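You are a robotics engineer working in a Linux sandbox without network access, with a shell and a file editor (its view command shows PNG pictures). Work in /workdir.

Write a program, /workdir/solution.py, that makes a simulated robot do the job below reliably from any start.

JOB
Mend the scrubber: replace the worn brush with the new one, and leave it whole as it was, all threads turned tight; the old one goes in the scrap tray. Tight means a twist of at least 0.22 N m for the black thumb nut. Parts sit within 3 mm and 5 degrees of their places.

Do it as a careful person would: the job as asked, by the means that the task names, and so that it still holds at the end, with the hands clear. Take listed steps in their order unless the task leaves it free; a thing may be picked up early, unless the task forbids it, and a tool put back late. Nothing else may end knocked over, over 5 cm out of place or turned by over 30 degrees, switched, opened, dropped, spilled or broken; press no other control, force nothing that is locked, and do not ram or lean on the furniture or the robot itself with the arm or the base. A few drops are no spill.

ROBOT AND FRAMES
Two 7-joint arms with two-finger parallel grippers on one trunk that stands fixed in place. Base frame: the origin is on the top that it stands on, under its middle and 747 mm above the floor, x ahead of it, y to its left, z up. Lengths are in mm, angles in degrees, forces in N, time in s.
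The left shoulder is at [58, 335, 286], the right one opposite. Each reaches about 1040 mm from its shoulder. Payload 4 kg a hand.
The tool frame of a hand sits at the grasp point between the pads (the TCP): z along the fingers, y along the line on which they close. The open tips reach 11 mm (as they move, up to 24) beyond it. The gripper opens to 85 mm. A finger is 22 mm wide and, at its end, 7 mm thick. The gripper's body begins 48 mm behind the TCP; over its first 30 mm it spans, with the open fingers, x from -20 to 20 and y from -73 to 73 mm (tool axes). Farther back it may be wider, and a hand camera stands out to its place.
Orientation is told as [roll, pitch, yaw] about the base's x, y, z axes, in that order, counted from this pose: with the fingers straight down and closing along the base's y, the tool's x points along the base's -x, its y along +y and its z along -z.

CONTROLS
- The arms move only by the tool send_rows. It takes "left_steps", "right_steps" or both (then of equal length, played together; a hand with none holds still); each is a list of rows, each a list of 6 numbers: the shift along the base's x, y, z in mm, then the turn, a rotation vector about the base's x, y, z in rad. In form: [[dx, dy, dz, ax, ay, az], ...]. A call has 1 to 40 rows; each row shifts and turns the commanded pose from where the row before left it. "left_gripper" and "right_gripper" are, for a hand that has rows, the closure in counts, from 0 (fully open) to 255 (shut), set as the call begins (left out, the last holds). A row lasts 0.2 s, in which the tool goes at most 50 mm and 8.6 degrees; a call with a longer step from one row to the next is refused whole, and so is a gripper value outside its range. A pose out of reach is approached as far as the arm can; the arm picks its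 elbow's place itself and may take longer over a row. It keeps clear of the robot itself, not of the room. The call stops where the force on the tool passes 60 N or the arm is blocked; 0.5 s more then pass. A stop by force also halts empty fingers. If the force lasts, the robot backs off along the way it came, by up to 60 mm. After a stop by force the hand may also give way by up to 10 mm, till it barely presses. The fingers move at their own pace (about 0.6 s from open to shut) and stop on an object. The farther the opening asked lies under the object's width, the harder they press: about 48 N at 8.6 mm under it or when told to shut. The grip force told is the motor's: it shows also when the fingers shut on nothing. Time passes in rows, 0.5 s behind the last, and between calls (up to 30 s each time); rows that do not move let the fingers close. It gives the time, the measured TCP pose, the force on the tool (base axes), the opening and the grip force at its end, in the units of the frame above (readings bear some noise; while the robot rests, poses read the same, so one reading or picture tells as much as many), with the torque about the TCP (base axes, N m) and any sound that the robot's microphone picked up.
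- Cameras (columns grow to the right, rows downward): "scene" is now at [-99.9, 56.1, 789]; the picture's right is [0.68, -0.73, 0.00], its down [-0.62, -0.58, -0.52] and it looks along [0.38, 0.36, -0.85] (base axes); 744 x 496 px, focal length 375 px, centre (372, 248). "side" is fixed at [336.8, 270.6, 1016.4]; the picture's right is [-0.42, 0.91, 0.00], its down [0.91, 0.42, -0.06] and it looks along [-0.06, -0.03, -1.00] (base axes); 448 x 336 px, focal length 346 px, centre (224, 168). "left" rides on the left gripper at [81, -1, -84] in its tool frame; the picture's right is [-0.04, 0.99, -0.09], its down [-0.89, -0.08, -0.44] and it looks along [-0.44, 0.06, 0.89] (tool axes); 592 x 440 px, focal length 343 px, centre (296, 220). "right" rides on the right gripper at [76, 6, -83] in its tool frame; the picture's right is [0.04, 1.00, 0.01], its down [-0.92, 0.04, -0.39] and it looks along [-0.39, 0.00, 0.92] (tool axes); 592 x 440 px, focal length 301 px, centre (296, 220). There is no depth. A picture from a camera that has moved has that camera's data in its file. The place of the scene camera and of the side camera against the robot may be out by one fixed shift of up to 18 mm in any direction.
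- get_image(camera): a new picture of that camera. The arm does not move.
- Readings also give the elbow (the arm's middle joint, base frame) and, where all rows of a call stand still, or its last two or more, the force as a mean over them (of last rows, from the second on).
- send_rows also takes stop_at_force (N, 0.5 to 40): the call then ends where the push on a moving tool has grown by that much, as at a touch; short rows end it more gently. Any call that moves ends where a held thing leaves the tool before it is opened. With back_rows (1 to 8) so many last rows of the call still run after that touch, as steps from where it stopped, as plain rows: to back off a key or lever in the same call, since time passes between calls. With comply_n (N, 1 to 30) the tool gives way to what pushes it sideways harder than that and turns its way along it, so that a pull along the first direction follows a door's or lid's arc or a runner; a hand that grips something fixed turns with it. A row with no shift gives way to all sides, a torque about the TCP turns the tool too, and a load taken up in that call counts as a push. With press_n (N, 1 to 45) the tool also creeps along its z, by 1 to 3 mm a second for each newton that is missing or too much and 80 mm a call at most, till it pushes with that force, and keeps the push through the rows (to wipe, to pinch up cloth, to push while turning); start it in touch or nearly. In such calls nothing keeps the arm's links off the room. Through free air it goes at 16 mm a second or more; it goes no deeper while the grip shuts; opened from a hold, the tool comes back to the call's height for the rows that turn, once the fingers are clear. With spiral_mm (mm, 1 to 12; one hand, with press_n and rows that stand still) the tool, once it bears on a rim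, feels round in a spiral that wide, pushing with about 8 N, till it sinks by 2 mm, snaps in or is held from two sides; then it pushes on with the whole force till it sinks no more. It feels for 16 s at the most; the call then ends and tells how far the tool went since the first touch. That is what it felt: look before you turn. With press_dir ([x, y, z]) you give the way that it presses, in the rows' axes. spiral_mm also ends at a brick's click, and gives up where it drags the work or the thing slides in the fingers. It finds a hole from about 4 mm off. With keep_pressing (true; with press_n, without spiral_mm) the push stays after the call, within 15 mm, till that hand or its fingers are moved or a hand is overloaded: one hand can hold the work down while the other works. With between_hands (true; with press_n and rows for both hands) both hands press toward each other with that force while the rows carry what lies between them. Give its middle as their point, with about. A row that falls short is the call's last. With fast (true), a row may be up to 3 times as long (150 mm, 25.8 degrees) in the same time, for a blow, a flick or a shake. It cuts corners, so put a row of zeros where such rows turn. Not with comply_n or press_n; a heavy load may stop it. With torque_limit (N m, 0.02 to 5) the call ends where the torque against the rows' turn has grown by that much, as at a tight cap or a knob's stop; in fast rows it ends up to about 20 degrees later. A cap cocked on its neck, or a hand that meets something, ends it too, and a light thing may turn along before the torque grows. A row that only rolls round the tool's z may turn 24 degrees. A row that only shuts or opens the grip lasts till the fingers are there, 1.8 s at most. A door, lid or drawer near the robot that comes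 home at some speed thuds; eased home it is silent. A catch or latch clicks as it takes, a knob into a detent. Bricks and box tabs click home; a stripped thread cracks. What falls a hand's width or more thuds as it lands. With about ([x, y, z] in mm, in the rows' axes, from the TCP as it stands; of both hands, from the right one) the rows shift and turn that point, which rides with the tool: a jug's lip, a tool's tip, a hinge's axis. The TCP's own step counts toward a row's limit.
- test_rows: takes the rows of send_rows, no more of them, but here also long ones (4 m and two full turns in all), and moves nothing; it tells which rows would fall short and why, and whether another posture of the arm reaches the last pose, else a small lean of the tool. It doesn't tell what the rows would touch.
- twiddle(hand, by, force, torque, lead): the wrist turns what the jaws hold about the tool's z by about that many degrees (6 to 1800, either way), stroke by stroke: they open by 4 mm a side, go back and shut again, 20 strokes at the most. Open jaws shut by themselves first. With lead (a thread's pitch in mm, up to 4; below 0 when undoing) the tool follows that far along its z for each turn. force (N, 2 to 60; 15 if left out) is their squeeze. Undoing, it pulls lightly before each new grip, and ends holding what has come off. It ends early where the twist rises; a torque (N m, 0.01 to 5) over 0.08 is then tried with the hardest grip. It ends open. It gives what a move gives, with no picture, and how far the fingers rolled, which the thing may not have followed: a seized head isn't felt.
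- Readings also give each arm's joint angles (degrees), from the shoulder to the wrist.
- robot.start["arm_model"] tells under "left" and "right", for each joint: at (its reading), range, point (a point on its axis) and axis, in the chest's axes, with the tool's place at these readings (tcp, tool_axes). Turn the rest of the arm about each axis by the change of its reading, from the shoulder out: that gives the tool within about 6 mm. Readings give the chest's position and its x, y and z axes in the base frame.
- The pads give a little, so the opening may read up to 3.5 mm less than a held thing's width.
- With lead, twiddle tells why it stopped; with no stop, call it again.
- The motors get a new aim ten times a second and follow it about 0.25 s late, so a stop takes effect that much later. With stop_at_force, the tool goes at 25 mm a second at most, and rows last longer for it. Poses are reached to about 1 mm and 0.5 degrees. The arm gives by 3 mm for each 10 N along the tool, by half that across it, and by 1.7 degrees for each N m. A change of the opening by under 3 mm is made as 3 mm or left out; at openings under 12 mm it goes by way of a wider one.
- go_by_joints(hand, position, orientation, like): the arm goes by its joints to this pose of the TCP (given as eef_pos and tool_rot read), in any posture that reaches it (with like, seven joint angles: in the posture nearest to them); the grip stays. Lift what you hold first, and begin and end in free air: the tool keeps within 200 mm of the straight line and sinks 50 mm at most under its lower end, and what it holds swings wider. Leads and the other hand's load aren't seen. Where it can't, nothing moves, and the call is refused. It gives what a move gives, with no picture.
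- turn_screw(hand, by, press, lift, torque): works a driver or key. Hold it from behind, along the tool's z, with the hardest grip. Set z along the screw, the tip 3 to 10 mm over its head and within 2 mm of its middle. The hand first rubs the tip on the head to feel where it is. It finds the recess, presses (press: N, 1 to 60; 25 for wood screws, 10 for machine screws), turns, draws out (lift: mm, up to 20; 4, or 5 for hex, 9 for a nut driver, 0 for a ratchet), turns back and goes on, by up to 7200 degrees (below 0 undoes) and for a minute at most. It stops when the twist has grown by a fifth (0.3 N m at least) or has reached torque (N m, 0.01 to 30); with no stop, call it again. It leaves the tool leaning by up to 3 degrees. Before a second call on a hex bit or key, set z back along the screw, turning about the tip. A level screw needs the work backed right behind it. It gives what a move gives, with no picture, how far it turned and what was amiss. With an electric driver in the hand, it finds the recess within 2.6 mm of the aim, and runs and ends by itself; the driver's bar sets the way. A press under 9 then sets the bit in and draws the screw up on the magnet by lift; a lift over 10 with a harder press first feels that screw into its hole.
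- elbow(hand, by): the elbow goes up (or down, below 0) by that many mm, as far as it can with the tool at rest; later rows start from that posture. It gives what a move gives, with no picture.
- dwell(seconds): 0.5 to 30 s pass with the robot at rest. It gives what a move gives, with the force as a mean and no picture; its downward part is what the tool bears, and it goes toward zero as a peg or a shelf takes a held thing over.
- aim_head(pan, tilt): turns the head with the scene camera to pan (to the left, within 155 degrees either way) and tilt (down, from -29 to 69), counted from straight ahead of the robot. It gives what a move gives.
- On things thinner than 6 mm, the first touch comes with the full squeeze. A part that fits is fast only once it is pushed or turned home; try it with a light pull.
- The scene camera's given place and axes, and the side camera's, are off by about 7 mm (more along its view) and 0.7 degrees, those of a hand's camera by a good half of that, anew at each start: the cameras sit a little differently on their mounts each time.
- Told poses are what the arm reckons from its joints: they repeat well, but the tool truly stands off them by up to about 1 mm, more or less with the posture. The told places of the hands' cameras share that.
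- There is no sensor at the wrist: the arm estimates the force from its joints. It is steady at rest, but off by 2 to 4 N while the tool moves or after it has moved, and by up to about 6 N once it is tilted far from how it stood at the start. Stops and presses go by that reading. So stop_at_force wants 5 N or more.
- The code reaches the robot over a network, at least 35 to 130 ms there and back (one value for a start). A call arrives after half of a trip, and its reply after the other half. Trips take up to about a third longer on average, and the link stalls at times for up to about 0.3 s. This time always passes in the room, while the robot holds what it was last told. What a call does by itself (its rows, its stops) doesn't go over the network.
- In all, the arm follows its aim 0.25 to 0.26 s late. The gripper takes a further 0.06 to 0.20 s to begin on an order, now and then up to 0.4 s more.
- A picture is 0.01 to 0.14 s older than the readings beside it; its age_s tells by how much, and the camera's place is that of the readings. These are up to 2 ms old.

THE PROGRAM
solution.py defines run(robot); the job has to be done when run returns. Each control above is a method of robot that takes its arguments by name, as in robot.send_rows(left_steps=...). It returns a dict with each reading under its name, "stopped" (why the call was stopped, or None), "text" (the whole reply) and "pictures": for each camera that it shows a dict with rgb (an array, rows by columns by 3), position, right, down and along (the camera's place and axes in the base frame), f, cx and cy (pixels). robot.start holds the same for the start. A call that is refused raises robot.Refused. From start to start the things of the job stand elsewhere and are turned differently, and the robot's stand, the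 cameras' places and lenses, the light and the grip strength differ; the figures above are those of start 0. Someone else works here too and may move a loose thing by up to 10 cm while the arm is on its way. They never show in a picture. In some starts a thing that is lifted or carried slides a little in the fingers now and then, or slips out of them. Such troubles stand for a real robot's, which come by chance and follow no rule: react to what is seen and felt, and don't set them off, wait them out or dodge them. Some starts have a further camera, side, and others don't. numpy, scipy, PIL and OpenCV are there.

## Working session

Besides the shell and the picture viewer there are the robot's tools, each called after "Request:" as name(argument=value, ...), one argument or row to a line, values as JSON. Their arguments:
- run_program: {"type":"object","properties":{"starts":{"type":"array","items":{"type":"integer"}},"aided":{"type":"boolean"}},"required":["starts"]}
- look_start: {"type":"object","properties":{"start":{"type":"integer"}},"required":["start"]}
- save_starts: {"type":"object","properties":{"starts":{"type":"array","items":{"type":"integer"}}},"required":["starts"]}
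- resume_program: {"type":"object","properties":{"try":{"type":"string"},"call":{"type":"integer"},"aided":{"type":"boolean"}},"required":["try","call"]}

Start 0 reads:
time_s: 0.0
left_eef_pos: [412.2, 629.0, 311.0]
left_tool_rot: [0.0, 0.1, -0.1]
left_contact_force: [0.0, 0.0, 0.0]
left_ft_torque: [0.01, -0.02, -0.01]
left_gripper_width: 85.1
left_finger_force: 0.0
left_joint angles: [-22.4, 22.2, 27.4, 79.9, -10.1, 80.4, -130.2]
left_elbow: [207.1, 397.1, 674.0]
right_eef_pos: [375.5, 26.2, 358.2]
right_tool_rot: [0.1, 0.0, -0.1]
right_contact_force: [0.1, 0.1, -0.1]
right_ft_torque: [0.01, 0.0, 0.01]
right_gripper_width: 85.1
right_finger_force: 0.1
right_joint angles: [49.8, 22.5, 2.5, 68.8, -1.0, 88.7, 132.4]
right_elbow: [168.1, -210.0, 675.1]
chest position: [0.0, 0.1, 285.8]
chest axes: [[1.0, -0.0002, 0.0], [0.0002, 1.0, 0.0], [0.0, 0.0, 1.0]]
head pan, tilt: [43.0, 58.4]
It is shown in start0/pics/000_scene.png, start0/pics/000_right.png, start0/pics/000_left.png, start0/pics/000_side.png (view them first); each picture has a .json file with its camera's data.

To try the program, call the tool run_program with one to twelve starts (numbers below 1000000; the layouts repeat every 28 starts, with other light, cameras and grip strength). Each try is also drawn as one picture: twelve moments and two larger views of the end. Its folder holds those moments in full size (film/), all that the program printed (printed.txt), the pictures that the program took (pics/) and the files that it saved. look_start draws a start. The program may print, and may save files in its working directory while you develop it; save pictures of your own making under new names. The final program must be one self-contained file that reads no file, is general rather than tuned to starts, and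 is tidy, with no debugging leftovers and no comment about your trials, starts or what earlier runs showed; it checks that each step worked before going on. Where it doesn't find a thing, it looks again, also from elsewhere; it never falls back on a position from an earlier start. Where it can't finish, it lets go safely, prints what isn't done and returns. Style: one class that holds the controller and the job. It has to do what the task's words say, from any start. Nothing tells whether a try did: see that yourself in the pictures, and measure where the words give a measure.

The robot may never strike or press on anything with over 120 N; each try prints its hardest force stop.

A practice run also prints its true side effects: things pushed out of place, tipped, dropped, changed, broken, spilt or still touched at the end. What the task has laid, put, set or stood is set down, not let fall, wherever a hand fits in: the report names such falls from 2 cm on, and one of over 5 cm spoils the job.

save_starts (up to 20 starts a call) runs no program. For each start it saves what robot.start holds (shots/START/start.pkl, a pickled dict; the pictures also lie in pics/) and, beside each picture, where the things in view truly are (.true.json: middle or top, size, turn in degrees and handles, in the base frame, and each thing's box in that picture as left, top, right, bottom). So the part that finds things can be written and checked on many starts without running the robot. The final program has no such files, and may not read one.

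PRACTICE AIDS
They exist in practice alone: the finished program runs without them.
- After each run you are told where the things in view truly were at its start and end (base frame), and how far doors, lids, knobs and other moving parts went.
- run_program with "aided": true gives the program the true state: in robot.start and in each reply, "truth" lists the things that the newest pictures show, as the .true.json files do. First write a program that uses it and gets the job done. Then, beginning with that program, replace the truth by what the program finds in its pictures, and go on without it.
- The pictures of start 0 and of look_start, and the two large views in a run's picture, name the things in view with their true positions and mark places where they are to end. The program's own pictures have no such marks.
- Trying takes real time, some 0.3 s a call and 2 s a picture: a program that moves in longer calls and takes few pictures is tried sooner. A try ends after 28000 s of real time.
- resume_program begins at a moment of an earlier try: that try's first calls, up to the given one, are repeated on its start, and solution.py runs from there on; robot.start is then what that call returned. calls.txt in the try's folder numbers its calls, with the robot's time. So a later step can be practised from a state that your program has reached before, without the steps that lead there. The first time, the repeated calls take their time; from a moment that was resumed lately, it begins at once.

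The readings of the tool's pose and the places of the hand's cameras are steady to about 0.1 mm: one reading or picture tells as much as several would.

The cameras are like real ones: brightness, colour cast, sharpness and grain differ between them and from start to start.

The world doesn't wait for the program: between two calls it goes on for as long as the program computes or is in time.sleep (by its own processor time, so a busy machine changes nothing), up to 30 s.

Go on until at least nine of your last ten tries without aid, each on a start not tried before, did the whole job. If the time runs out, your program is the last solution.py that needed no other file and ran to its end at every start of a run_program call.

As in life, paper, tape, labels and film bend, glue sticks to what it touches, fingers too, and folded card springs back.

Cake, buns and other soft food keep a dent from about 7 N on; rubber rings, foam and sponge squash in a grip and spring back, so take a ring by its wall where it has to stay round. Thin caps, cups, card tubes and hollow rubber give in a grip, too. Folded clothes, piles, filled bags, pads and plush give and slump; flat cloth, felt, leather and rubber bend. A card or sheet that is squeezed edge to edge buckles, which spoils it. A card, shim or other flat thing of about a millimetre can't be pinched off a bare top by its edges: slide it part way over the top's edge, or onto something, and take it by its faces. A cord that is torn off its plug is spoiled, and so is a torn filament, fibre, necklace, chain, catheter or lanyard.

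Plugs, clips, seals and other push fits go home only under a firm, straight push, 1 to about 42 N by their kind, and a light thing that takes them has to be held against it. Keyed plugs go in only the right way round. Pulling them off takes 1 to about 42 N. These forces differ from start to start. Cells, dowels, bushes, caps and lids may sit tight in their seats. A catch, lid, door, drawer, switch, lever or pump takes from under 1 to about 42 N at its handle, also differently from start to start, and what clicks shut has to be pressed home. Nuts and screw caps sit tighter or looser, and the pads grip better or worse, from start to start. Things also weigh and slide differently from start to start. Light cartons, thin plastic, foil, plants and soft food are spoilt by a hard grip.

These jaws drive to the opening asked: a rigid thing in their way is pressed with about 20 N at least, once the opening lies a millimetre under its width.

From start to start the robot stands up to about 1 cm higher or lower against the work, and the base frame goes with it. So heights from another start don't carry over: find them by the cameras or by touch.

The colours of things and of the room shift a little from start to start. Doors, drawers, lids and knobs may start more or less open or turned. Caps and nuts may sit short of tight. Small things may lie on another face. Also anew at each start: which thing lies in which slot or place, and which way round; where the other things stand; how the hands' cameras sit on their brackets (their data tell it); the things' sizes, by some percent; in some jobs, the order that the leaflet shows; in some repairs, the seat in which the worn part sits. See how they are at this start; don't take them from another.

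```bash
cd /workdir; ls -laR . | head -60; for f in start0/pics/*.json; do echo $f; cat $f; echo; done
```

```text
.:
total 16
drwxr-xr-x  4 agent agent 4096 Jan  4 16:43 .
drwxr-xr-x 22 root  root  4096 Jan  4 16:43 ..
drwxr-xr-x  2 agent agent 4096 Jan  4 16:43 pics
drwxr-xr-x  3 agent agent 4096 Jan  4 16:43 start0

./pics:
total 8
drwxr-xr-x 2 agent agent 4096 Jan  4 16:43 .
drwxr-xr-x 4 agent agent 4096 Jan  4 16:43 ..

./start0:
total 12
drwxr-xr-x 3 agent agent 4096 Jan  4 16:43 .
drwxr-xr-x 4 agent agent 4096 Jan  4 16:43 ..
drwxr-xr-x 2 agent agent 4096 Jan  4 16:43 pics

./start0/pics:
total 1660
drwxr-xr-x 2 agent agent   4096 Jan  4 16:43 .
drwxr-xr-x 3 agent agent   4096 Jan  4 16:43 ..
-rw-r--r-- 1 agent agent    194 Jan  1  1970 000_left.json
-rw-r--r-- 1 agent agent 330764 Jan  1  1970 000_left.png
-rw-r--r-- 1 agent agent    195 Jan  1  1970 000_right.json
-rw-r--r-- 1 agent agent 474350 Jan  1  1970 000_right.png
-rw-r--r-- 1 agent agent    194 Jan  1  1970 000_scene.json
-rw-r--r-- 1 agent agent 602086 Jan  1  1970 000_scene.png
-rw-r--r-- 1 agent agent    195 Jan  1  1970 000_side.json
-rw-r--r-- 1 agent agent 265579 Jan  1  1970 000_side.png
start0/pics/000_left.json
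{"position": [330.7, 629.5, 394.5], "right": [0.0463, 0.9949, 0.0904], "down": [0.895, -0.0814, 0.4384], "along": [0.4435, 0.0606, -0.8942], "f": 342.8, "cx": 296.0, "cy": 220.0, "age_s": 0.032}
start0/pics/000_right.json
{"position": [300.0, 32.7, 440.9], "right": [-0.0408, 0.9991, -0.0126], "down": [0.9205, 0.0424, 0.3884], "along": [0.3885, 0.0042, -0.9214], "f": 301.3, "cx": 296.0, "cy": 220.0, "age_s": 0.028}
start0/pics/000_scene.json
{"position": [-99.9, 56.1, 789.0], "right": [0.6821, -0.7312, 0.0], "down": [-0.6226, -0.5808, -0.5244], "along": [0.3835, 0.3577, -0.8515], "f": 374.9, "cx": 372.0, "cy": 248.0, "age_s": 0.033}
start0/pics/000_side.json
{"position": [336.8, 270.6, 1016.4], "right": [-0.4189, 0.908, 0.0], "down": [0.9063, 0.4181, -0.0622], "along": [-0.0565, -0.0261, -0.9981], "f": 346.0, "cx": 224.0, "cy": 168.0, "age_s": 0.027}
```

View /workdir/start0/pics/000_scene.png

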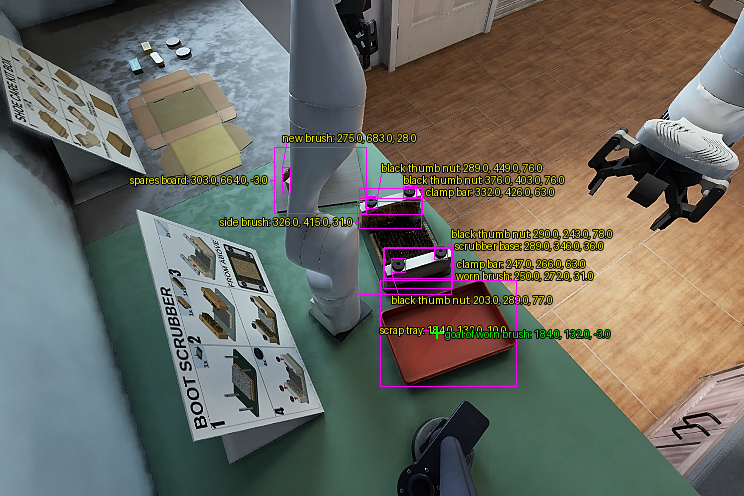

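View /workdir/start0/pics/000_right.png

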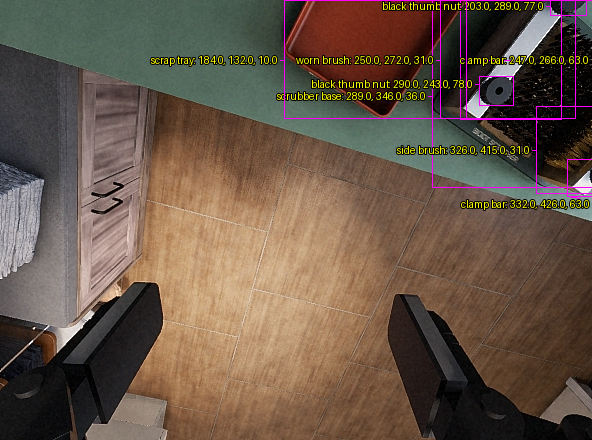

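View /workdir/start0/pics/000_left.png

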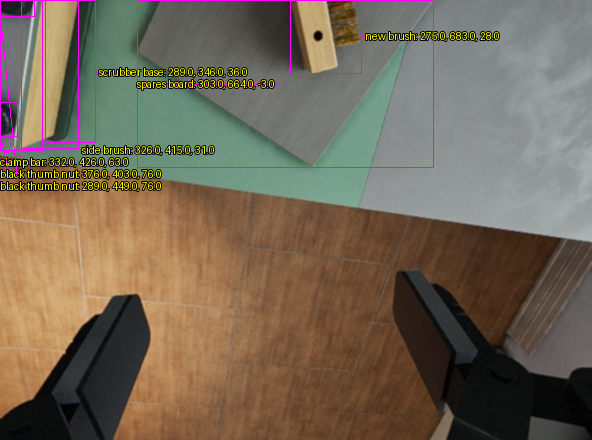

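View /workdir/start0/pics/000_side.png

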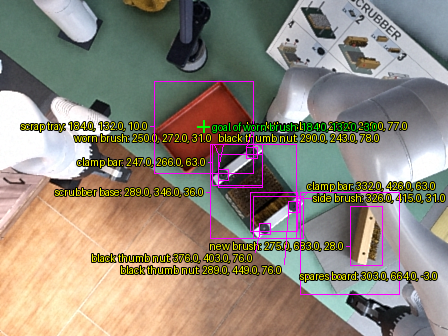

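Request:
save_starts(
  starts=[0,1,2,3,4,5,6,7,8,9,10,11,12,13],
)

```text
shots/0: start.pkl, pics/000_scene.true.json, pics/000_right.true.json, pics/000_left.true.json, pics/000_side.true.json
shots/1: start.pkl, pics/000_scene.true.json, pics/000_right.true.json, pics/000_left.true.json, pics/000_side.true.json
shots/2: start.pkl, pics/000_scene.true.json, pics/000_right.true.json, pics/000_left.true.json, pics/000_side.true.json
shots/3: start.pkl, pics/000_scene.true.json, pics/000_right.true.json, pics/000_left.true.json, pics/000_side.true.json
shots/4: start.pkl, pics/000_scene.true.json, pics/000_right.true.json, pics/000_left.true.json, pics/000_side.true.json
shots/5: start.pkl, pics/000_scene.true.json, pics/000_right.true.json, pics/000_left.true.json, pics/000_side.true.json
shots/6: start.pkl, pics/000_scene.true.json, pics/000_right.true.json, pics/000_left.true.json, pics/000_side.true.json
shots/7: start.pkl, pics/000_scene.true.json, pics/000_right.true.json, pics/000_left.true.json, pics/000_side.true.json
shots/8: start.pkl, pics/000_scene.true.json, pics/000_right.true.json, pics/000_left.true.json, pics/000_side.true.json
shots/9: start.pkl, pics/000_scene.true.json, pics/000_right.true.json, pics/000_left.true.json, pics/000_side.true.json
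shots/10: start.pkl, pics/000_scene.true.json, pics/000_right.true.json, pics/000_left.true.json, pics/000_side.true.json
shots/11: start.pkl, pics/000_scene.true.json, pics/000_right.true.json, pics/000_left.true.json, pics/000_side.true.json
shots/12: start.pkl, pics/000_scene.true.json, pics/000_right.true.json, pics/000_left.true.json, pics/000_side.true.json
shots/13: start.pkl, pics/000_scene.true.json, pics/000_right.true.json, pics/000_left.true.json, pics/000_side.true.json
```

```bash
cd /workdir; nproc; free -g; ls shots/0 shots/0/pics; cat shots/0/pics/000_scene.true.json; echo; python3 -c "
import pickle
d=pickle.load(open('shots/0/start.pkl','rb'))
for k,v in d.items():
    if k=='pictures':
        for c,p in v.items(): print(c,{a:(b if a!='rgb' else b.shape) for a,b in p.items()})
    else: print(k,repr(v))
"; python3 -c "import cv2,scipy,numpy,sys;print(cv2.__version__,scipy.__version__,numpy.__version__,sys.version)"; pip list 2>/dev/null
```

```text
2
               total        used        free      shared  buff/cache   available
Mem:               3           0           3           0           0           3
Swap:              0           0           0
shots/0:
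pics
start.pkl

shots/0/pics:
000_left.json
000_left.png
000_left.true.json
000_right.json
000_right.png
000_right.true.json
000_scene.json
000_scene.png
000_scene.true.json
000_side.json
000_side.png
000_side.true.json
{"time_s": 0.0, "things": [{"name": "scrubber base", "centre": [289.0, 346.0, 36.0], "size": [227.0, 170.0, 85.0], "yaw": 62.0, "tilt": 0, "foot_top_z": [-7.0, 78.0], "box": [357, 201, 451, 294]}, {"name": "new brush", "centre": [275.0, 683.0, 28.0], "size": [49.0, 155.0, 55.0], "yaw": 101.0, "tilt": 0, "foot_top_z": [1.0, 56.0], "box": [282, 167, 290, 193]}, {"name": "clamp bar", "centre": [247.0, 266.0, 63.0], "size": [25.0, 155.0, 9.0], "yaw": 62.0, "tilt": 0, "foot_top_z": [58.0, 68.0], "box": [384, 247, 453, 278]}, {"name": "side brush", "centre": [326.0, 415.0, 31.0], "size": [49.0, 155.0, 55.0], "yaw": -118.0, "tilt": 0, "foot_top_z": [3.0, 58.0], "box": [359, 198, 421, 228]}, {"name": "clamp bar", "centre": [332.0, 426.0, 63.0], "size": [25.0, 155.0, 9.0], "yaw": -118.0, "tilt": 0, "foot_top_z": [58.0, 68.0], "box": [359, 188, 422, 214]}, {"name": "black thumb nut", "centre": [290.0, 243.0, 78.0], "size": [28.0, 28.0, 17.0], "yaw": -59.0, "tilt": 0, "foot_top_z": [70.0, 87.0], "box": [434, 245, 447, 259]}, {"name": "black thumb nut", "centre": [203.0, 289.0, 77.0], "size": [28.0, 28.0, 17.0], "yaw": 107.0, "tilt": 0, "foot_top_z": [69.0, 86.0], "box": [391, 258, 405, 272]}, {"name": "black thumb nut", "centre": [376.0, 403.0, 76.0], "size": [28.0, 28.0, 17.0], "yaw": 62.0, "tilt": 0, "foot_top_z": [68.0, 85.0], "box": [403, 186, 416, 197]}, {"name": "black thumb nut", "centre": [289.0, 449.0, 76.0], "size": [28.0, 28.0, 17.0], "yaw": 62.0, "tilt": 0, "foot_top_z": [68.0, 85.0], "box": [365, 196, 377, 208]}, {"name": "worn brush", "centre": [250.0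, 272.0, 31.0], "size": [38.0, 155.0, 55.0], "yaw": 62.0, "tilt": 0, "foot_top_z": [3.0, 58.0], "box": [383, 248, 452, 288]}, {"name": "scrub scrap", "top": [184.0, 132.0, -3.0], "size": [150.0, 241.0], "yaw": 62.0}, {"name": "spares board", "centre": [303.0, 664.0, -3.0], "size": [220.0, 237.0, 8.0], "yaw": 53.0, "tilt": 0, "foot_top_z": [-7.0, 1.0], "box": [274, 147, 366, 213]}, {"name": "scrap tray", "centre": [184.0, 132.0, 10.0], "size": [156.0, 248.0, 33.0], "yaw": 62.0, "tilt": 0, "foot_top_z": [-7.0, 26.0], "box": [380, 280, 516, 386]}]}
stopped None
text 'time_s: 0.0\nleft_eef_pos: [412.2, 629.0, 311.0]\nleft_tool_rot: [0.0, 0.1, -0.1]\nleft_contact_force: [0.0, 0.0, 0.0]\nleft_ft_torque: [0.01, -0.02, -0.01]\nleft_gripper_width: 85.1\nleft_finger_force: 0.0\nleft_joint angles: [-22.4, 22.2, 27.4, 79.9, -10.1, 80.4, -130.2]\nleft_elbow: [207.1, 397.1, 674.0]\nright_eef_pos: [375.5, 26.2, 358.2]\nright_tool_rot: [0.1, 0.0, -0.1]\nright_contact_force: [0.1, 0.1, -0.1]\nright_ft_torque: [0.01, 0.0, 0.01]\nright_gripper_width: 85.1\nright_finger_force: 0.1\nright_joint angles: [49.8, 22.5, 2.5, 68.8, -1.0, 88.7, 132.4]\nright_elbow: [168.1, -210.0, 675.1]\nchest position: [0.0, 0.1, 285.8]\nchest axes: [[1.0, -0.0002, 0.0], [0.0002, 1.0, 0.0], [0.0, 0.0, 1.0]]\nhead pan, tilt: [43.0, 58.4]'
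time_s 0.0
left_eef_pos [412.2, 629.0, 311.0]
left_tool_rot [0.0, 0.1, -0.1]
left_contact_force [0.0, 0.0, 0.0]
left_ft_torque [0.01, -0.02, -0.01]
left_gripper_width 85.1
left_finger_force 0.0
left_joint angles [-22.4, 22.2, 27.4, 79.9, -10.1, 80.4, -130.2]
left_elbow [207.1, 397.1, 674.0]
right_eef_pos [375.5, 26.2, 358.2]
right_tool_rot [0.1, 0.0, -0.1]
right_contact_force [0.1, 0.1, -0.1]
right_ft_torque [0.01, 0.0, 0.01]
right_gripper_width 85.1
right_finger_force 0.1
right_joint angles [49.8, 22.5, 2.5, 68.8, -1.0, 88.7, 132.4]
right_elbow [168.1, -210.0, 675.1]
chest position [0.0, 0.1, 285.8]
chest axes [[1.0, -0.0002, 0.0], [0.0002, 1.0, 0.0], [0.0, 0.0, 1.0]]
head pan, tilt [43.0, 58.4]
scene {'position': array([-99.9,  56.1, 789. ]), 'right': array([ 0.6821, -0.7312,  0.    ]), 'down': array([-0.6226, -0.5808, -0.5244]), 'along': array([ 0.3835,  0.3577, -0.8515]), 'f': 374.9, 'cx': 372.0, 'cy': 248.0, 'age_s': 0.033, 'rgb': (496, 744, 3)}
right {'position': array([300. ,  32.7, 440.9]), 'right': array([-0.0408,  0.9991, -0.0126]), 'down': array([0.9205, 0.0424, 0.3884]), 'along': array([ 0.3885,  0.0042, -0.9214]), 'f': 301.3, 'cx': 296.0, 'cy': 220.0, 'age_s': 0.028, 'rgb': (440, 592, 3)}
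left {'position': array([330.7, 629.5, 394.5]), 'right': array([0.0463, 0.9949, 0.0904]), 'down': array([ 0.895 , -0.0814,  0.4384]), 'along': array([ 0.4435,  0.0606, -0.8942]), 'f': 342.8, 'cx': 296.0, 'cy': 220.0, 'age_s': 0.032, 'rgb': (440, 592, 3)}
side {'position': array([ 336.8,  270.6, 1016.4]), 'right': array([-0.4189,  0.908 ,  0.    ]), 'down': array([ 0.9063,  0.4181, -0.0622]), 'along': array([-0.0565, -0.0261, -0.9981]), 'f': 346.0, 'cx': 224.0, 'cy': 168.0, 'age_s': 0.027, 'rgb': (336, 448, 3)}
arm_model {'left': {'at': [-22.4, 22.19, 27.36, 79.9, -10.09, 80.36, -130.18], 'range': [[-175.0, 175.0], [-126.0, 126.0], [-175.0, 175.0], [2.0, 145.0], [-175.0, 175.0], [-117.0, 117.0], [-175.0, 175.0]], 'point': [[60.0, 330.0, -128.3], [58.0, 335.0, 0.0], [129.0, 371.1, 194.8], [207.1, 397.2, 388.5], [344.6, 549.8, 352.4], [412.2, 629.3, 334.7], [412.2, 629.3, 167.2]], 'axis': [[0.0, 0.0, -1.0], [-0.3811, 0.9245, 0.0], [0.3491, 0.1439, 0.926], [-0.7319, 0.659, 0.1735], [0.6373, 0.7521, -0.1679], [-0.7628, 0.6466, 0.0009], [-0.0009, 0.0002, -1.0]], 'slides': [False, False, False, False, False, False, False], 'tcp': [412.1, 629.3, 25.2], 'tool_axes': [[-1.0, 0.0018, 0.0009], [0.0018, 1.0, 0.0002], [-0.0009, 0.0002, -1.0]]}, 'right': {'at': [49.8, 22.48, 2.49, 68.76, -1.03, 88.7, 132.44], 'range': [[-175.0, 175.0], [-126.0, 126.0], [-175.0, 175.0], [2.0, 145.0], [-175.0, 175.0], [-117.0, 117.0], [-175.0, 175.0]], 'point': [[60.0, -330.0, -128.3], [64.1, -333.5, 0.0], [120.9, -276.1, 194.4], [168.1, -210.4, 388.7], [304.2, -52.5, 384.2], [375.7, 25.7, 381.9], [375.5, 26.2, 214.5]], 'axis': [[0.0, 0.0, 1.0], [-0.7638, 0.6454, 0.0], [-0.2468, -0.2921, -0.924], [-0.7372, 0.6754, -0.0166], [-0.6756, -0.7369, 0.0213], [-0.7371, 0.6758, 0.0014], [0.0001, -0.0019, 1.0]], 'slides':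 [False, False, False, False, False, False, False], 'tcp': [375.5, 26.4, 72.4], 'tool_axes': [[-1.0, 0.0013, 0.0001], [0.0013, 1.0, 0.0019], [-0.0001, 0.0019, -1.0]]}}
4.12.0 1.16.1 2.3.5 3.13.15 (main, Aug  5 2026, 12:25:43) [GCC 15.3.0]
```

Request:
save_starts(
  starts=[14,15,16,17,18,19,20,21,22,23,24,25,26,27],
)

```text
shots/14: start.pkl, pics/000_scene.true.json, pics/000_right.true.json, pics/000_left.true.json, pics/000_side.true.json
shots/15: start.pkl, pics/000_scene.true.json, pics/000_right.true.json, pics/000_left.true.json, pics/000_side.true.json
shots/16: start.pkl, pics/000_scene.true.json, pics/000_right.true.json, pics/000_left.true.json, pics/000_side.true.json
shots/17: start.pkl, pics/000_scene.true.json, pics/000_right.true.json, pics/000_left.true.json, pics/000_side.true.json
shots/18: start.pkl, pics/000_scene.true.json, pics/000_right.true.json, pics/000_left.true.json, pics/000_side.true.json
shots/19: start.pkl, pics/000_scene.true.json, pics/000_right.true.json, pics/000_left.true.json, pics/000_side.true.json
shots/20: start.pkl, pics/000_scene.true.json, pics/000_right.true.json, pics/000_left.true.json, pics/000_side.true.json
shots/21: start.pkl, pics/000_scene.true.json, pics/000_right.true.json, pics/000_left.true.json, pics/000_side.true.json
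shots/22: start.pkl, pics/000_scene.true.json, pics/000_right.true.json, pics/000_left.true.json, pics/000_side.true.json
shots/23: start.pkl, pics/000_scene.true.json, pics/000_right.true.json, pics/000_left.true.json, pics/000_side.true.json
shots/24: start.pkl, pics/000_scene.true.json, pics/000_right.true.json, pics/000_left.true.json, pics/000_side.true.json
shots/25: start.pkl, pics/000_scene.true.json, pics/000_right.true.json, pics/000_left.true.json, pics/000_side.true.json
shots/26: start.pkl, pics/000_scene.true.json, pics/000_right.true.json, pics/000_left.true.json, pics/000_side.true.json
shots/27: start.pkl, pics/000_scene.true.json, pics/000_right.true.json, pics/000_left.true.json, pics/000_side.true.json
```

```bash
cd /workdir; mkdir -p tools tmp; cat > tools/summ.py <<'E'
import pickle,json,glob,sys,numpy as np
for s in range(28):
    d=pickle.load(open(f'shots/{s}/start.pkl','rb'))
    things={}
    for f in glob.glob(f'shots/{s}/pics/*.true.json'):
        for t in json.load(open(f))['things']:
            things[(t['name'],tuple(t.get('centre',t.get('top'))))]=t
    print('==',s,list(d['pictures']),'L',d['left_eef_pos'],d['left_tool_rot'],'R',d['right_eef_pos'],d['right_tool_rot'],'head',d['head pan, tilt'], 'chest',d['chest position'])
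    print('   f',[ (c,p['f'],p['rgb'].shape[:2]) for c,p in d['pictures'].items()])
    for k in sorted(things):
        t=things[k]
        if t['name'] in('scrub scrap','clamp bar','side brush'): continue
        print('   ',t['name'],k[1],t['size'],t['yaw'],t.get('tilt'),t.get('foot_top_z'))
E
python3 tools/summ.py | head -200
```

```text
== 0 ['scene', 'right', 'left', 'side'] L [412.2, 629.0, 311.0] [0.0, 0.1, -0.1] R [375.5, 26.2, 358.2] [0.1, 0.0, -0.1] head [43.0, 58.4] chest [0.0, 0.1, 285.8]
   f [('scene', 374.9, (496, 744)), ('right', 301.3, (440, 592)), ('left', 342.8, (440, 592)), ('side', 346.0, (336, 448))]
    black thumb nut (203.0, 289.0, 77.0) [28.0, 28.0, 17.0] 107.0 0 [69.0, 86.0]
    black thumb nut (289.0, 449.0, 76.0) [28.0, 28.0, 17.0] 62.0 0 [68.0, 85.0]
    black thumb nut (290.0, 243.0, 78.0) [28.0, 28.0, 17.0] -59.0 0 [70.0, 87.0]
    black thumb nut (376.0, 403.0, 76.0) [28.0, 28.0, 17.0] 62.0 0 [68.0, 85.0]
    new brush (275.0, 683.0, 28.0) [49.0, 155.0, 55.0] 101.0 0 [1.0, 56.0]
    scrap tray (184.0, 132.0, 10.0) [156.0, 248.0, 33.0] 62.0 0 [-7.0, 26.0]
    scrubber base (289.0, 346.0, 36.0) [227.0, 170.0, 85.0] 62.0 0 [-7.0, 78.0]
    spares board (303.0, 664.0, -3.0) [220.0, 237.0, 8.0] 53.0 0 [-7.0, 1.0]
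    worn brush (250.0, 272.0, 31.0) [38.0, 155.0, 55.0] 62.0 0 [3.0, 58.0]
== 1 ['scene', 'right', 'left', 'side'] L [537.7, -77.1, 299.8] [0.0, 0.0, 0.0] R [411.4, -523.2, 330.9] [0.0, 0.0, 0.0] head [-28.4, 50.8] chest [-0.0, -0.1, 286.0]
   f [('scene', 347.7, (496, 744)), ('right', 338.4, (440, 592)), ('left', 283.8, (440, 592)), ('side', 354.3, (336, 448))]
    black thumb nut (500.0, -338.0, 76.0) [29.0, 29.0, 17.0] -59.0 0 [67.0, 84.0]
    black thumb nut (586.0, -287.0, 77.0) [29.0, 29.0, 17.0] -127.0 0 [68.0, 85.0]
    black thumb nut (595.0, -497.0, 76.0) [29.0, 29.0, 17.0] -59.0 0 [67.0, 84.0]
    black thumb nut (681.0, -446.0, 76.0) [29.0, 29.0, 17.0] -59.0 0 [67.0, 84.0]
    boot scrubber leaflet (735.0, -201.0, 119.0) [406.0, 186.0, 257.0] -36.0 0 [-9.0, 248.0]
    new brush (754.0, -635.0, 28.0) [50.0, 158.0, 56.0] -54.0 0 [0.0, 56.0]
    scrap tray (330.0, -299.0, 7.0) [153.0, 232.0, 32.0] -38.0 0 [-9.0, 23.0]
    scrubber base (590.0, -392.0, 34.0) [231.0, 173.0, 87.0] -59.0 0 [-9.0, 78.0]
    worn brush (547.0, -318.0, 30.0) [39.0, 158.0, 56.0] -59.0 0 [2.0, 58.0]
== 2 ['scene', 'right', 'left', 'side'] L [543.6, -4.5, 281.3] [0.0, 0.0, 0.0] R [402.2, -573.9, 365.1] [0.0, 0.0, 0.0] head [-40.3, 45.6] chest [-0.0, -0.0, 285.7]
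   f [('scene', 294.1, (496, 744)), ('right', 309.4, (440, 592)), ('left', 337.5, (440, 592)), ('side', 327.5, (336, 448))]
    black thumb nut (421.0, -426.0, 90.0) [32.0, 32.0, 19.0] 6.0 0 [80.0, 99.0]
    black thumb nut (433.0, -536.0, 90.0) [32.0, 32.0, 19.0] 6.0 0 [80.0, 99.0]
    black thumb nut (624.0, -405.0, 90.0) [32.0, 32.0, 19.0] 6.0 0 [80.0, 99.0]
    black thumb nut (635.0, -515.0, 90.0) [32.0, 32.0, 19.0] 6.0 0 [80.0, 99.0]
    boot scrubber leaflet (737.0, -164.0, 124.0) [402.0, 185.0, 254.0] -24.0 0 [-3.0, 251.0]
    new brush (830.0, -595.0, 35.0) [55.0, 174.0, 61.0] 24.0 0 [5.0, 66.0]
    scrap tray (310.0, -259.0, 14.0) [159.0, 259.0, 34.0] -39.0 0 [-3.0, 31.0]
    scrubber base (528.0, -471.0, 44.0) [254.0, 191.0, 95.0] 6.0 0 [-3.0, 92.0]
    worn brush (435.0, -480.0, 39.0) [42.0, 174.0, 61.0] 6.0 0 [8.0, 70.0]
== 3 ['scene', 'right', 'left', 'side'] L [456.1, -59.1, 390.1] [0.0, 0.0, 0.0] R [372.3, -567.1, 372.0] [0.0, 0.0, 0.1] head [-42.8, 52.1] chest [0.0, -0.0, 285.8]
   f [('scene', 288.6, (496, 744)), ('right', 326.9, (440, 592)), ('left', 317.6, (440, 592)), ('side', 461.6, (336, 448))]
    black thumb nut (297.0, -591.0, 95.0) [32.0, 32.0, 19.0] 89.0 0 [85.0, 104.0]
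    black thumb nut (328.0, -483.0, 97.0) [32.0, 32.0, 19.0] -81.0 0 [87.0, 107.0]
    black thumb nut (497.0, -648.0, 94.0) [32.0, 32.0, 19.0] -16.0 0 [85.0, 104.0]
    black thumb nut (528.0, -540.0, 94.0) [32.0, 32.0, 19.0] -16.0 0 [85.0, 104.0]
    new brush (672.0, -774.0, 39.0) [56.0, 177.0, 63.0] -21.0 0 [8.0, 70.0]
    scrap tray (227.0, -388.0, 15.0) [152.0, 240.0, 32.0] -49.0 0 [-1.0, 31.0]
    scrubber base (413.0, -565.0, 48.0) [260.0, 195.0, 97.0] -16.0 0 [-1.0, 97.0]
    worn brush (320.0, -539.0, 43.0) [43.0, 177.0, 63.0] -16.0 0 [11.0, 74.0]
== 4 ['scene', 'right', 'left', 'side'] L [456.1, -59.7, 383.1] [0.0, 0.0, 0.0] R [344.2, -524.2, 356.2] [0.0, 0.1, 0.0] head [-30.7, 61.2] chest [0.1, -0.0, 285.8]
   f [('scene', 384.6, (496, 744)), ('right', 346.8, (440, 592)), ('left', 280.7, (440, 592)), ('side', 385.4, (336, 448))]
    black thumb nut (227.0, -284.0, 88.0) [32.0, 32.0, 19.0] -87.0 0 [78.0, 98.0]
    black thumb nut (238.0, -491.0, 88.0) [32.0, 32.0, 19.0] -87.0 0 [78.0, 98.0]
    black thumb nut (339.0, -278.0, 88.0) [32.0, 32.0, 19.0] -87.0 0 [78.0, 98.0]
    black thumb nut (350.0, -485.0, 88.0) [32.0, 32.0, 19.0] -87.0 0 [78.0, 98.0]
    boot scrubber leaflet (561.0, -318.0, 116.0) [390.0, 179.0, 246.0] -97.0 0 [-7.0, 239.0]
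    new brush (312.0, -677.0, 32.0) [56.0, 177.0, 63.0] 133.0 0 [1.0, 63.0]
    scrubber base (289.0, -385.0, 42.0) [259.0, 194.0, 97.0] -87.0 0 [-7.0, 90.0]
    spares board (310.0, -672.0, -3.0) [197.0, 237.0, 8.0] -104.0 0 [-7.0, 1.0]
    worn brush (284.0, -289.0, 36.0) [43.0, 177.0, 63.0] -87.0 0 [5.0, 68.0]
== 5 ['scene', 'right', 'left', 'side'] L [456.1, -59.2, 384.1] [-0.1, -0.1, 0.0] R [482.2, -497.7, 319.7] [0.0, -0.1, 0.0] head [-51.5, 51.9] chest [-0.1, 0.1, 285.9]
   f [('scene', 338.7, (496, 744)), ('right', 293.7, (440, 592)), ('left', 300.2, (440, 592)), ('side', 277.3, (336, 448))]
    black thumb nut (407.0, -469.0, 90.0) [32.0, 32.0, 19.0] 74.0 0 [81.0, 100.0]
    black thumb nut (482.0, -388.0, 90.0) [32.0, 32.0, 19.0] 77.0 0 [81.0, 100.0]
    black thumb nut (557.0, -607.0, 88.0) [32.0, 32.0, 19.0] -43.0 0 [79.0, 98.0]
    black thumb nut (632.0, -526.0, 88.0) [32.0, 32.0, 19.0] -43.0 0 [79.0, 98.0]
    boot scrubber leaflet (756.0, -248.0, 125.0) [410.0, 188.0, 259.0] -52.0 0 [-5.0, 254.0]
    new brush (778.0, -681.0, 34.0) [55.0, 174.0, 62.0] -108.0 0 [3.0, 65.0]
    scrap tray (278.0, -336.0, 10.0) [155.0, 258.0, 30.0] -34.0 0 [-5.0, 25.0]
    scrubber base (520.0, -498.0, 43.0) [255.0, 191.0, 96.0] -43.0 0 [-5.0, 91.0]
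    worn brush (450.0, -434.0, 37.0) [42.0, 174.0, 62.0] -43.0 0 [7.0, 68.0]
== 6 ['scene', 'right', 'left', 'side'] L [540.9, -46.6, 284.3] [0.1, 0.1, 0.0] R [386.6, -494.1, 356.8] [0.0, 0.0, 0.0] head [-46.2, 46.3] chest [0.1, 0.0, 285.8]
   f [('scene', 353.1, (496, 744)), ('right', 325.7, (440, 592)), ('left', 288.3, (440, 592)), ('side', 406.0, (336, 448))]
    black thumb nut (431.0, -334.0, 86.0) [30.0, 30.0, 18.0] -26.0 0 [77.0, 95.0]
    black thumb nut (522.0, -502.0, 85.0) [30.0, 30.0, 18.0] -62.0 0 [76.0, 94.0]
    black thumb nut (523.0, -285.0, 85.0) [30.0, 30.0, 18.0] -62.0 0 [76.0, 94.0]
    black thumb nut (613.0, -453.0, 85.0) [30.0, 30.0, 18.0] -62.0 0 [76.0, 94.0]
    boot scrubber leaflet (733.0, -211.0, 120.0) [391.0, 179.0, 247.0] -50.0 0 [-3.0, 244.0]
    new brush (724.0, -640.0, 34.0) [52.0, 163.0, 58.0] 127.0 0 [5.0, 63.0]
    scrap tray (277.0, -253.0, 13.0) [154.0, 244.0, 32.0] -48.0 0 [-3.0, 29.0]
    scrubber base (522.0, -393.0, 42.0) [239.0, 179.0, 90.0] -62.0 0 [-3.0, 87.0]
    worn brush (480.0, -315.0, 37.0) [40.0, 163.0, 58.0] -62.0 0 [8.0, 66.0]
== 7 ['scene', 'right', 'left', 'side'] L [376.7, 447.9, 349.3] [0.0, 0.0, 0.2] R [375.2, 33.1, 307.6] [0.1, -0.1, 0.1] head [27.6, 50.8] chest [-0.0, 0.1, 285.9]
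   f [('scene', 342.1, (496, 744)), ('right', 324.2, (440, 592)), ('left', 299.2, (440, 592)), ('side', 378.0, (336, 448))]
    black thumb nut (426.0, 501.0, 84.0) [30.0, 30.0, 18.0] -123.0 0 [75.0, 93.0]
    black thumb nut (481.0, 414.0, 83.0) [30.0, 30.0, 18.0] -78.0 0 [74.0, 92.0]
    black thumb nut (588.0, 602.0, 82.0) [30.0, 30.0, 18.0] 32.0 0 [73.0, 91.0]
    black thumb nut (642.0, 515.0, 82.0) [30.0, 30.0, 18.0] 32.0 0 [73.0, 91.0]
    boot scrubber leaflet (315.0, 724.0, 124.0) [408.0, 187.0, 257.0] 42.0 0 [-5.0, 253.0]
    new brush (810.0, 729.0, 32.0) [52.0, 162.0, 57.0] -117.0 0 [3.0, 61.0]
    scrap tray (410.0, 248.0, 12.0) [142.0, 255.0, 34.0] 42.0 0 [-5.0, 29.0]
    scrubber base (534.0, 508.0, 40.0) [238.0, 178.0, 89.0] 32.0 0 [-5.0, 84.0]
    worn brush (460.0, 461.0, 35.0) [40.0, 162.0, 57.0] 32.0 0 [6.0, 63.0]
== 8 ['scene', 'right', 'left', 'side'] L [454.7, -68.2, 388.3] [-0.1, 0.0, 0.1] R [448.8, -603.8, 286.9] [0.0, 0.0, 0.0] head [-19.6, 60.1] chest [-0.1, -0.0, 285.6]
   f [('scene', 359.4, (496, 744)), ('right', 345.5, (440, 592)), ('left', 327.3, (440, 592)), ('side', 406.7, (336, 448))]
    black thumb nut (257.0, -371.0, 92.0) [32.0, 32.0, 19.0] -31.0 0 [83.0, 102.0]
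    black thumb nut (315.0, -277.0, 93.0) [32.0, 32.0, 19.0] 101.0 0 [83.0, 102.0]
    black thumb nut (431.0, -477.0, 92.0) [32.0, 32.0, 19.0] -31.0 0 [83.0, 102.0]
    black thumb nut (488.0, -383.0, 92.0) [32.0, 32.0, 19.0] -31.0 0 [83.0, 102.0]
    boot scrubber leaflet (564.0, -74.0, 129.0) [410.0, 188.0, 259.0] -41.0 0 [-1.0, 258.0]
    new brush (602.0, -499.0, 38.0) [55.0, 174.0, 61.0] 149.0 0 [7.0, 68.0]
    scrubber base (373.0, -377.0, 47.0) [254.0, 191.0, 95.0] -31.0 0 [-1.0, 95.0]
    spares board (611.0, -520.0, 3.0) [212.0, 224.0, 8.0] -35.0 0 [-1.0, 7.0]
    worn brush (293.0, -328.0, 42.0) [42.0, 174.0, 61.0] -31.0 0 [11.0, 72.0]
== 9 ['scene', 'right', 'left', 'side'] L [459.6, -8.4, 372.3] [0.0, 0.0, 0.0] R [411.3, -473.1, 342.6] [0.0, 0.0, 0.0] head [-13.4, 45.3] chest [0.3, -0.2, 285.8]
   f [('scene', 325.0, (496, 744)), ('right', 288.4, (440, 592)), ('left', 331.4, (440, 592)), ('side', 382.2, (336, 448))]
    black thumb nut (400.0, -445.0, 78.0) [29.0, 29.0, 18.0] -134.0 0 [69.0, 87.0]
    black thumb nut (474.0, -374.0, 77.0) [29.0, 29.0, 18.0] -46.0 0 [68.0, 86.0]
    black thumb nut (531.0, -580.0, 77.0) [29.0, 29.0, 18.0] -46.0 0 [68.0, 86.0]
    black thumb nut (604.0, -509.0, 77.0) [29.0, 29.0, 18.0] -46.0 0 [68.0, 86.0]
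    new brush (767.0, -718.0, 28.0) [51.0, 160.0, 57.0] -75.0 0 [0.0, 57.0]
    scrap tray (315.0, -358.0, 6.0) [143.0, 258.0, 30.0] -47.0 0 [-9.0, 21.0]
    scrubber base (502.0, -477.0, 35.0) [235.0, 176.0, 88.0] -46.0 0 [-9.0, 79.0]
    worn brush (442.0, -414.0, 30.0) [39.0, 160.0, 57.0] -46.0 0 [2.0, 59.0]
== 10 ['scene', 'right', 'left', 'side'] L [450.9, -91.4, 295.1] [0.0, 0.0, 0.0] R [430.3, -476.7, 323.9] [0.0, 0.0, 0.0] head [-48.5, 59.3] chest [-0.0, 0.0, 285.8]
   f [('scene', 346.2, (496, 744)), ('right', 306.5, (440, 592)), ('left', 295.3, (440, 592)), ('side', 375.6, (336, 448))]
    black thumb nut (327.0, -530.0, 82.0) [30.0, 30.0, 18.0] -48.0 0 [73.0, 91.0]
    black thumb nut (405.0, -459.0, 83.0) [30.0, 30.0, 18.0] -11.0 0 [74.0, 92.0]
    black thumb nut (458.0, -673.0, 82.0) [30.0, 30.0, 18.0] -48.0 0 [73.0, 91.0]
    black thumb nut (536.0, -602.0, 82.0) [30.0, 30.0, 18.0] -48.0 0 [73.0, 91.0]
    boot scrubber leaflet (664.0, -348.0, 122.0) [409.0, 188.0, 258.0] -47.0 0 [-7.0, 251.0]
    new brush (616.0, -753.0, 30.0) [53.0, 166.0, 59.0] -84.0 0 [1.0, 59.0]
    scrap tray (276.0, -297.0, 9.0) [150.0, 232.0, 33.0] -52.0 0 [-7.0, 26.0]
    scrubber base (431.0, -566.0, 38.0) [243.0, 182.0, 91.0] -48.0 0 [-7.0, 84.0]
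    worn brush (371.0, -499.0, 33.0) [40.0, 166.0, 59.0] -48.0 0 [4.0, 63.0]Traceback (most recent call last):
  File "/workdir/tools/summ.py", line 13, in <module>
    print('   ',t['name'],k[1],t['size'],t['yaw'],t.get('tilt'),t.get('foot_top_z'))
                               ~^^^^^^^^
KeyError: 'size'
```

```bash
cd /workdir; cat > tools/mont.py <<'E'
import sys,cv2,numpy as np
def montage(files,out,cols=3,w=None,labels=None):
    ims=[cv2.imread(f) if isinstance(f,str) else f for f in files]
    w=w or ims[0].shape[1]; h=int(ims[0].shape[0]*w/ims[0].shape[1])
    ims=[cv2.resize(i,(w,h),interpolation=cv2.INTER_AREA if w<i.shape[1] else cv2.INTER_CUBIC) for i in ims]
    for k,i in enumerate(ims):
        l=labels[k] if labels else (files[k][-28:] if isinstance(files[k],str) else str(k))
        cv2.putText(i,l,(3,12),0,0.4,(0,0,0),3);cv2.putText(i,l,(3,12),0,0.4,(0,255,255),1)
    while len(ims)%cols: ims.append(np.zeros_like(ims[0]))
    cv2.imwrite(out,np.vstack([np.hstack(ims[i:i+cols]) for i in range(0,len(ims),cols)]))
if __name__=='__main__':
    montage(sys.argv[4:],sys.argv[1],int(sys.argv[2]),int(sys.argv[3]))
E
python3 tools/mont.py tmp/m1.png 3 620 shots/{0,1,2,3,4,5,6,7,8}/pics/000_scene.png
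```

```text
(no output)
```

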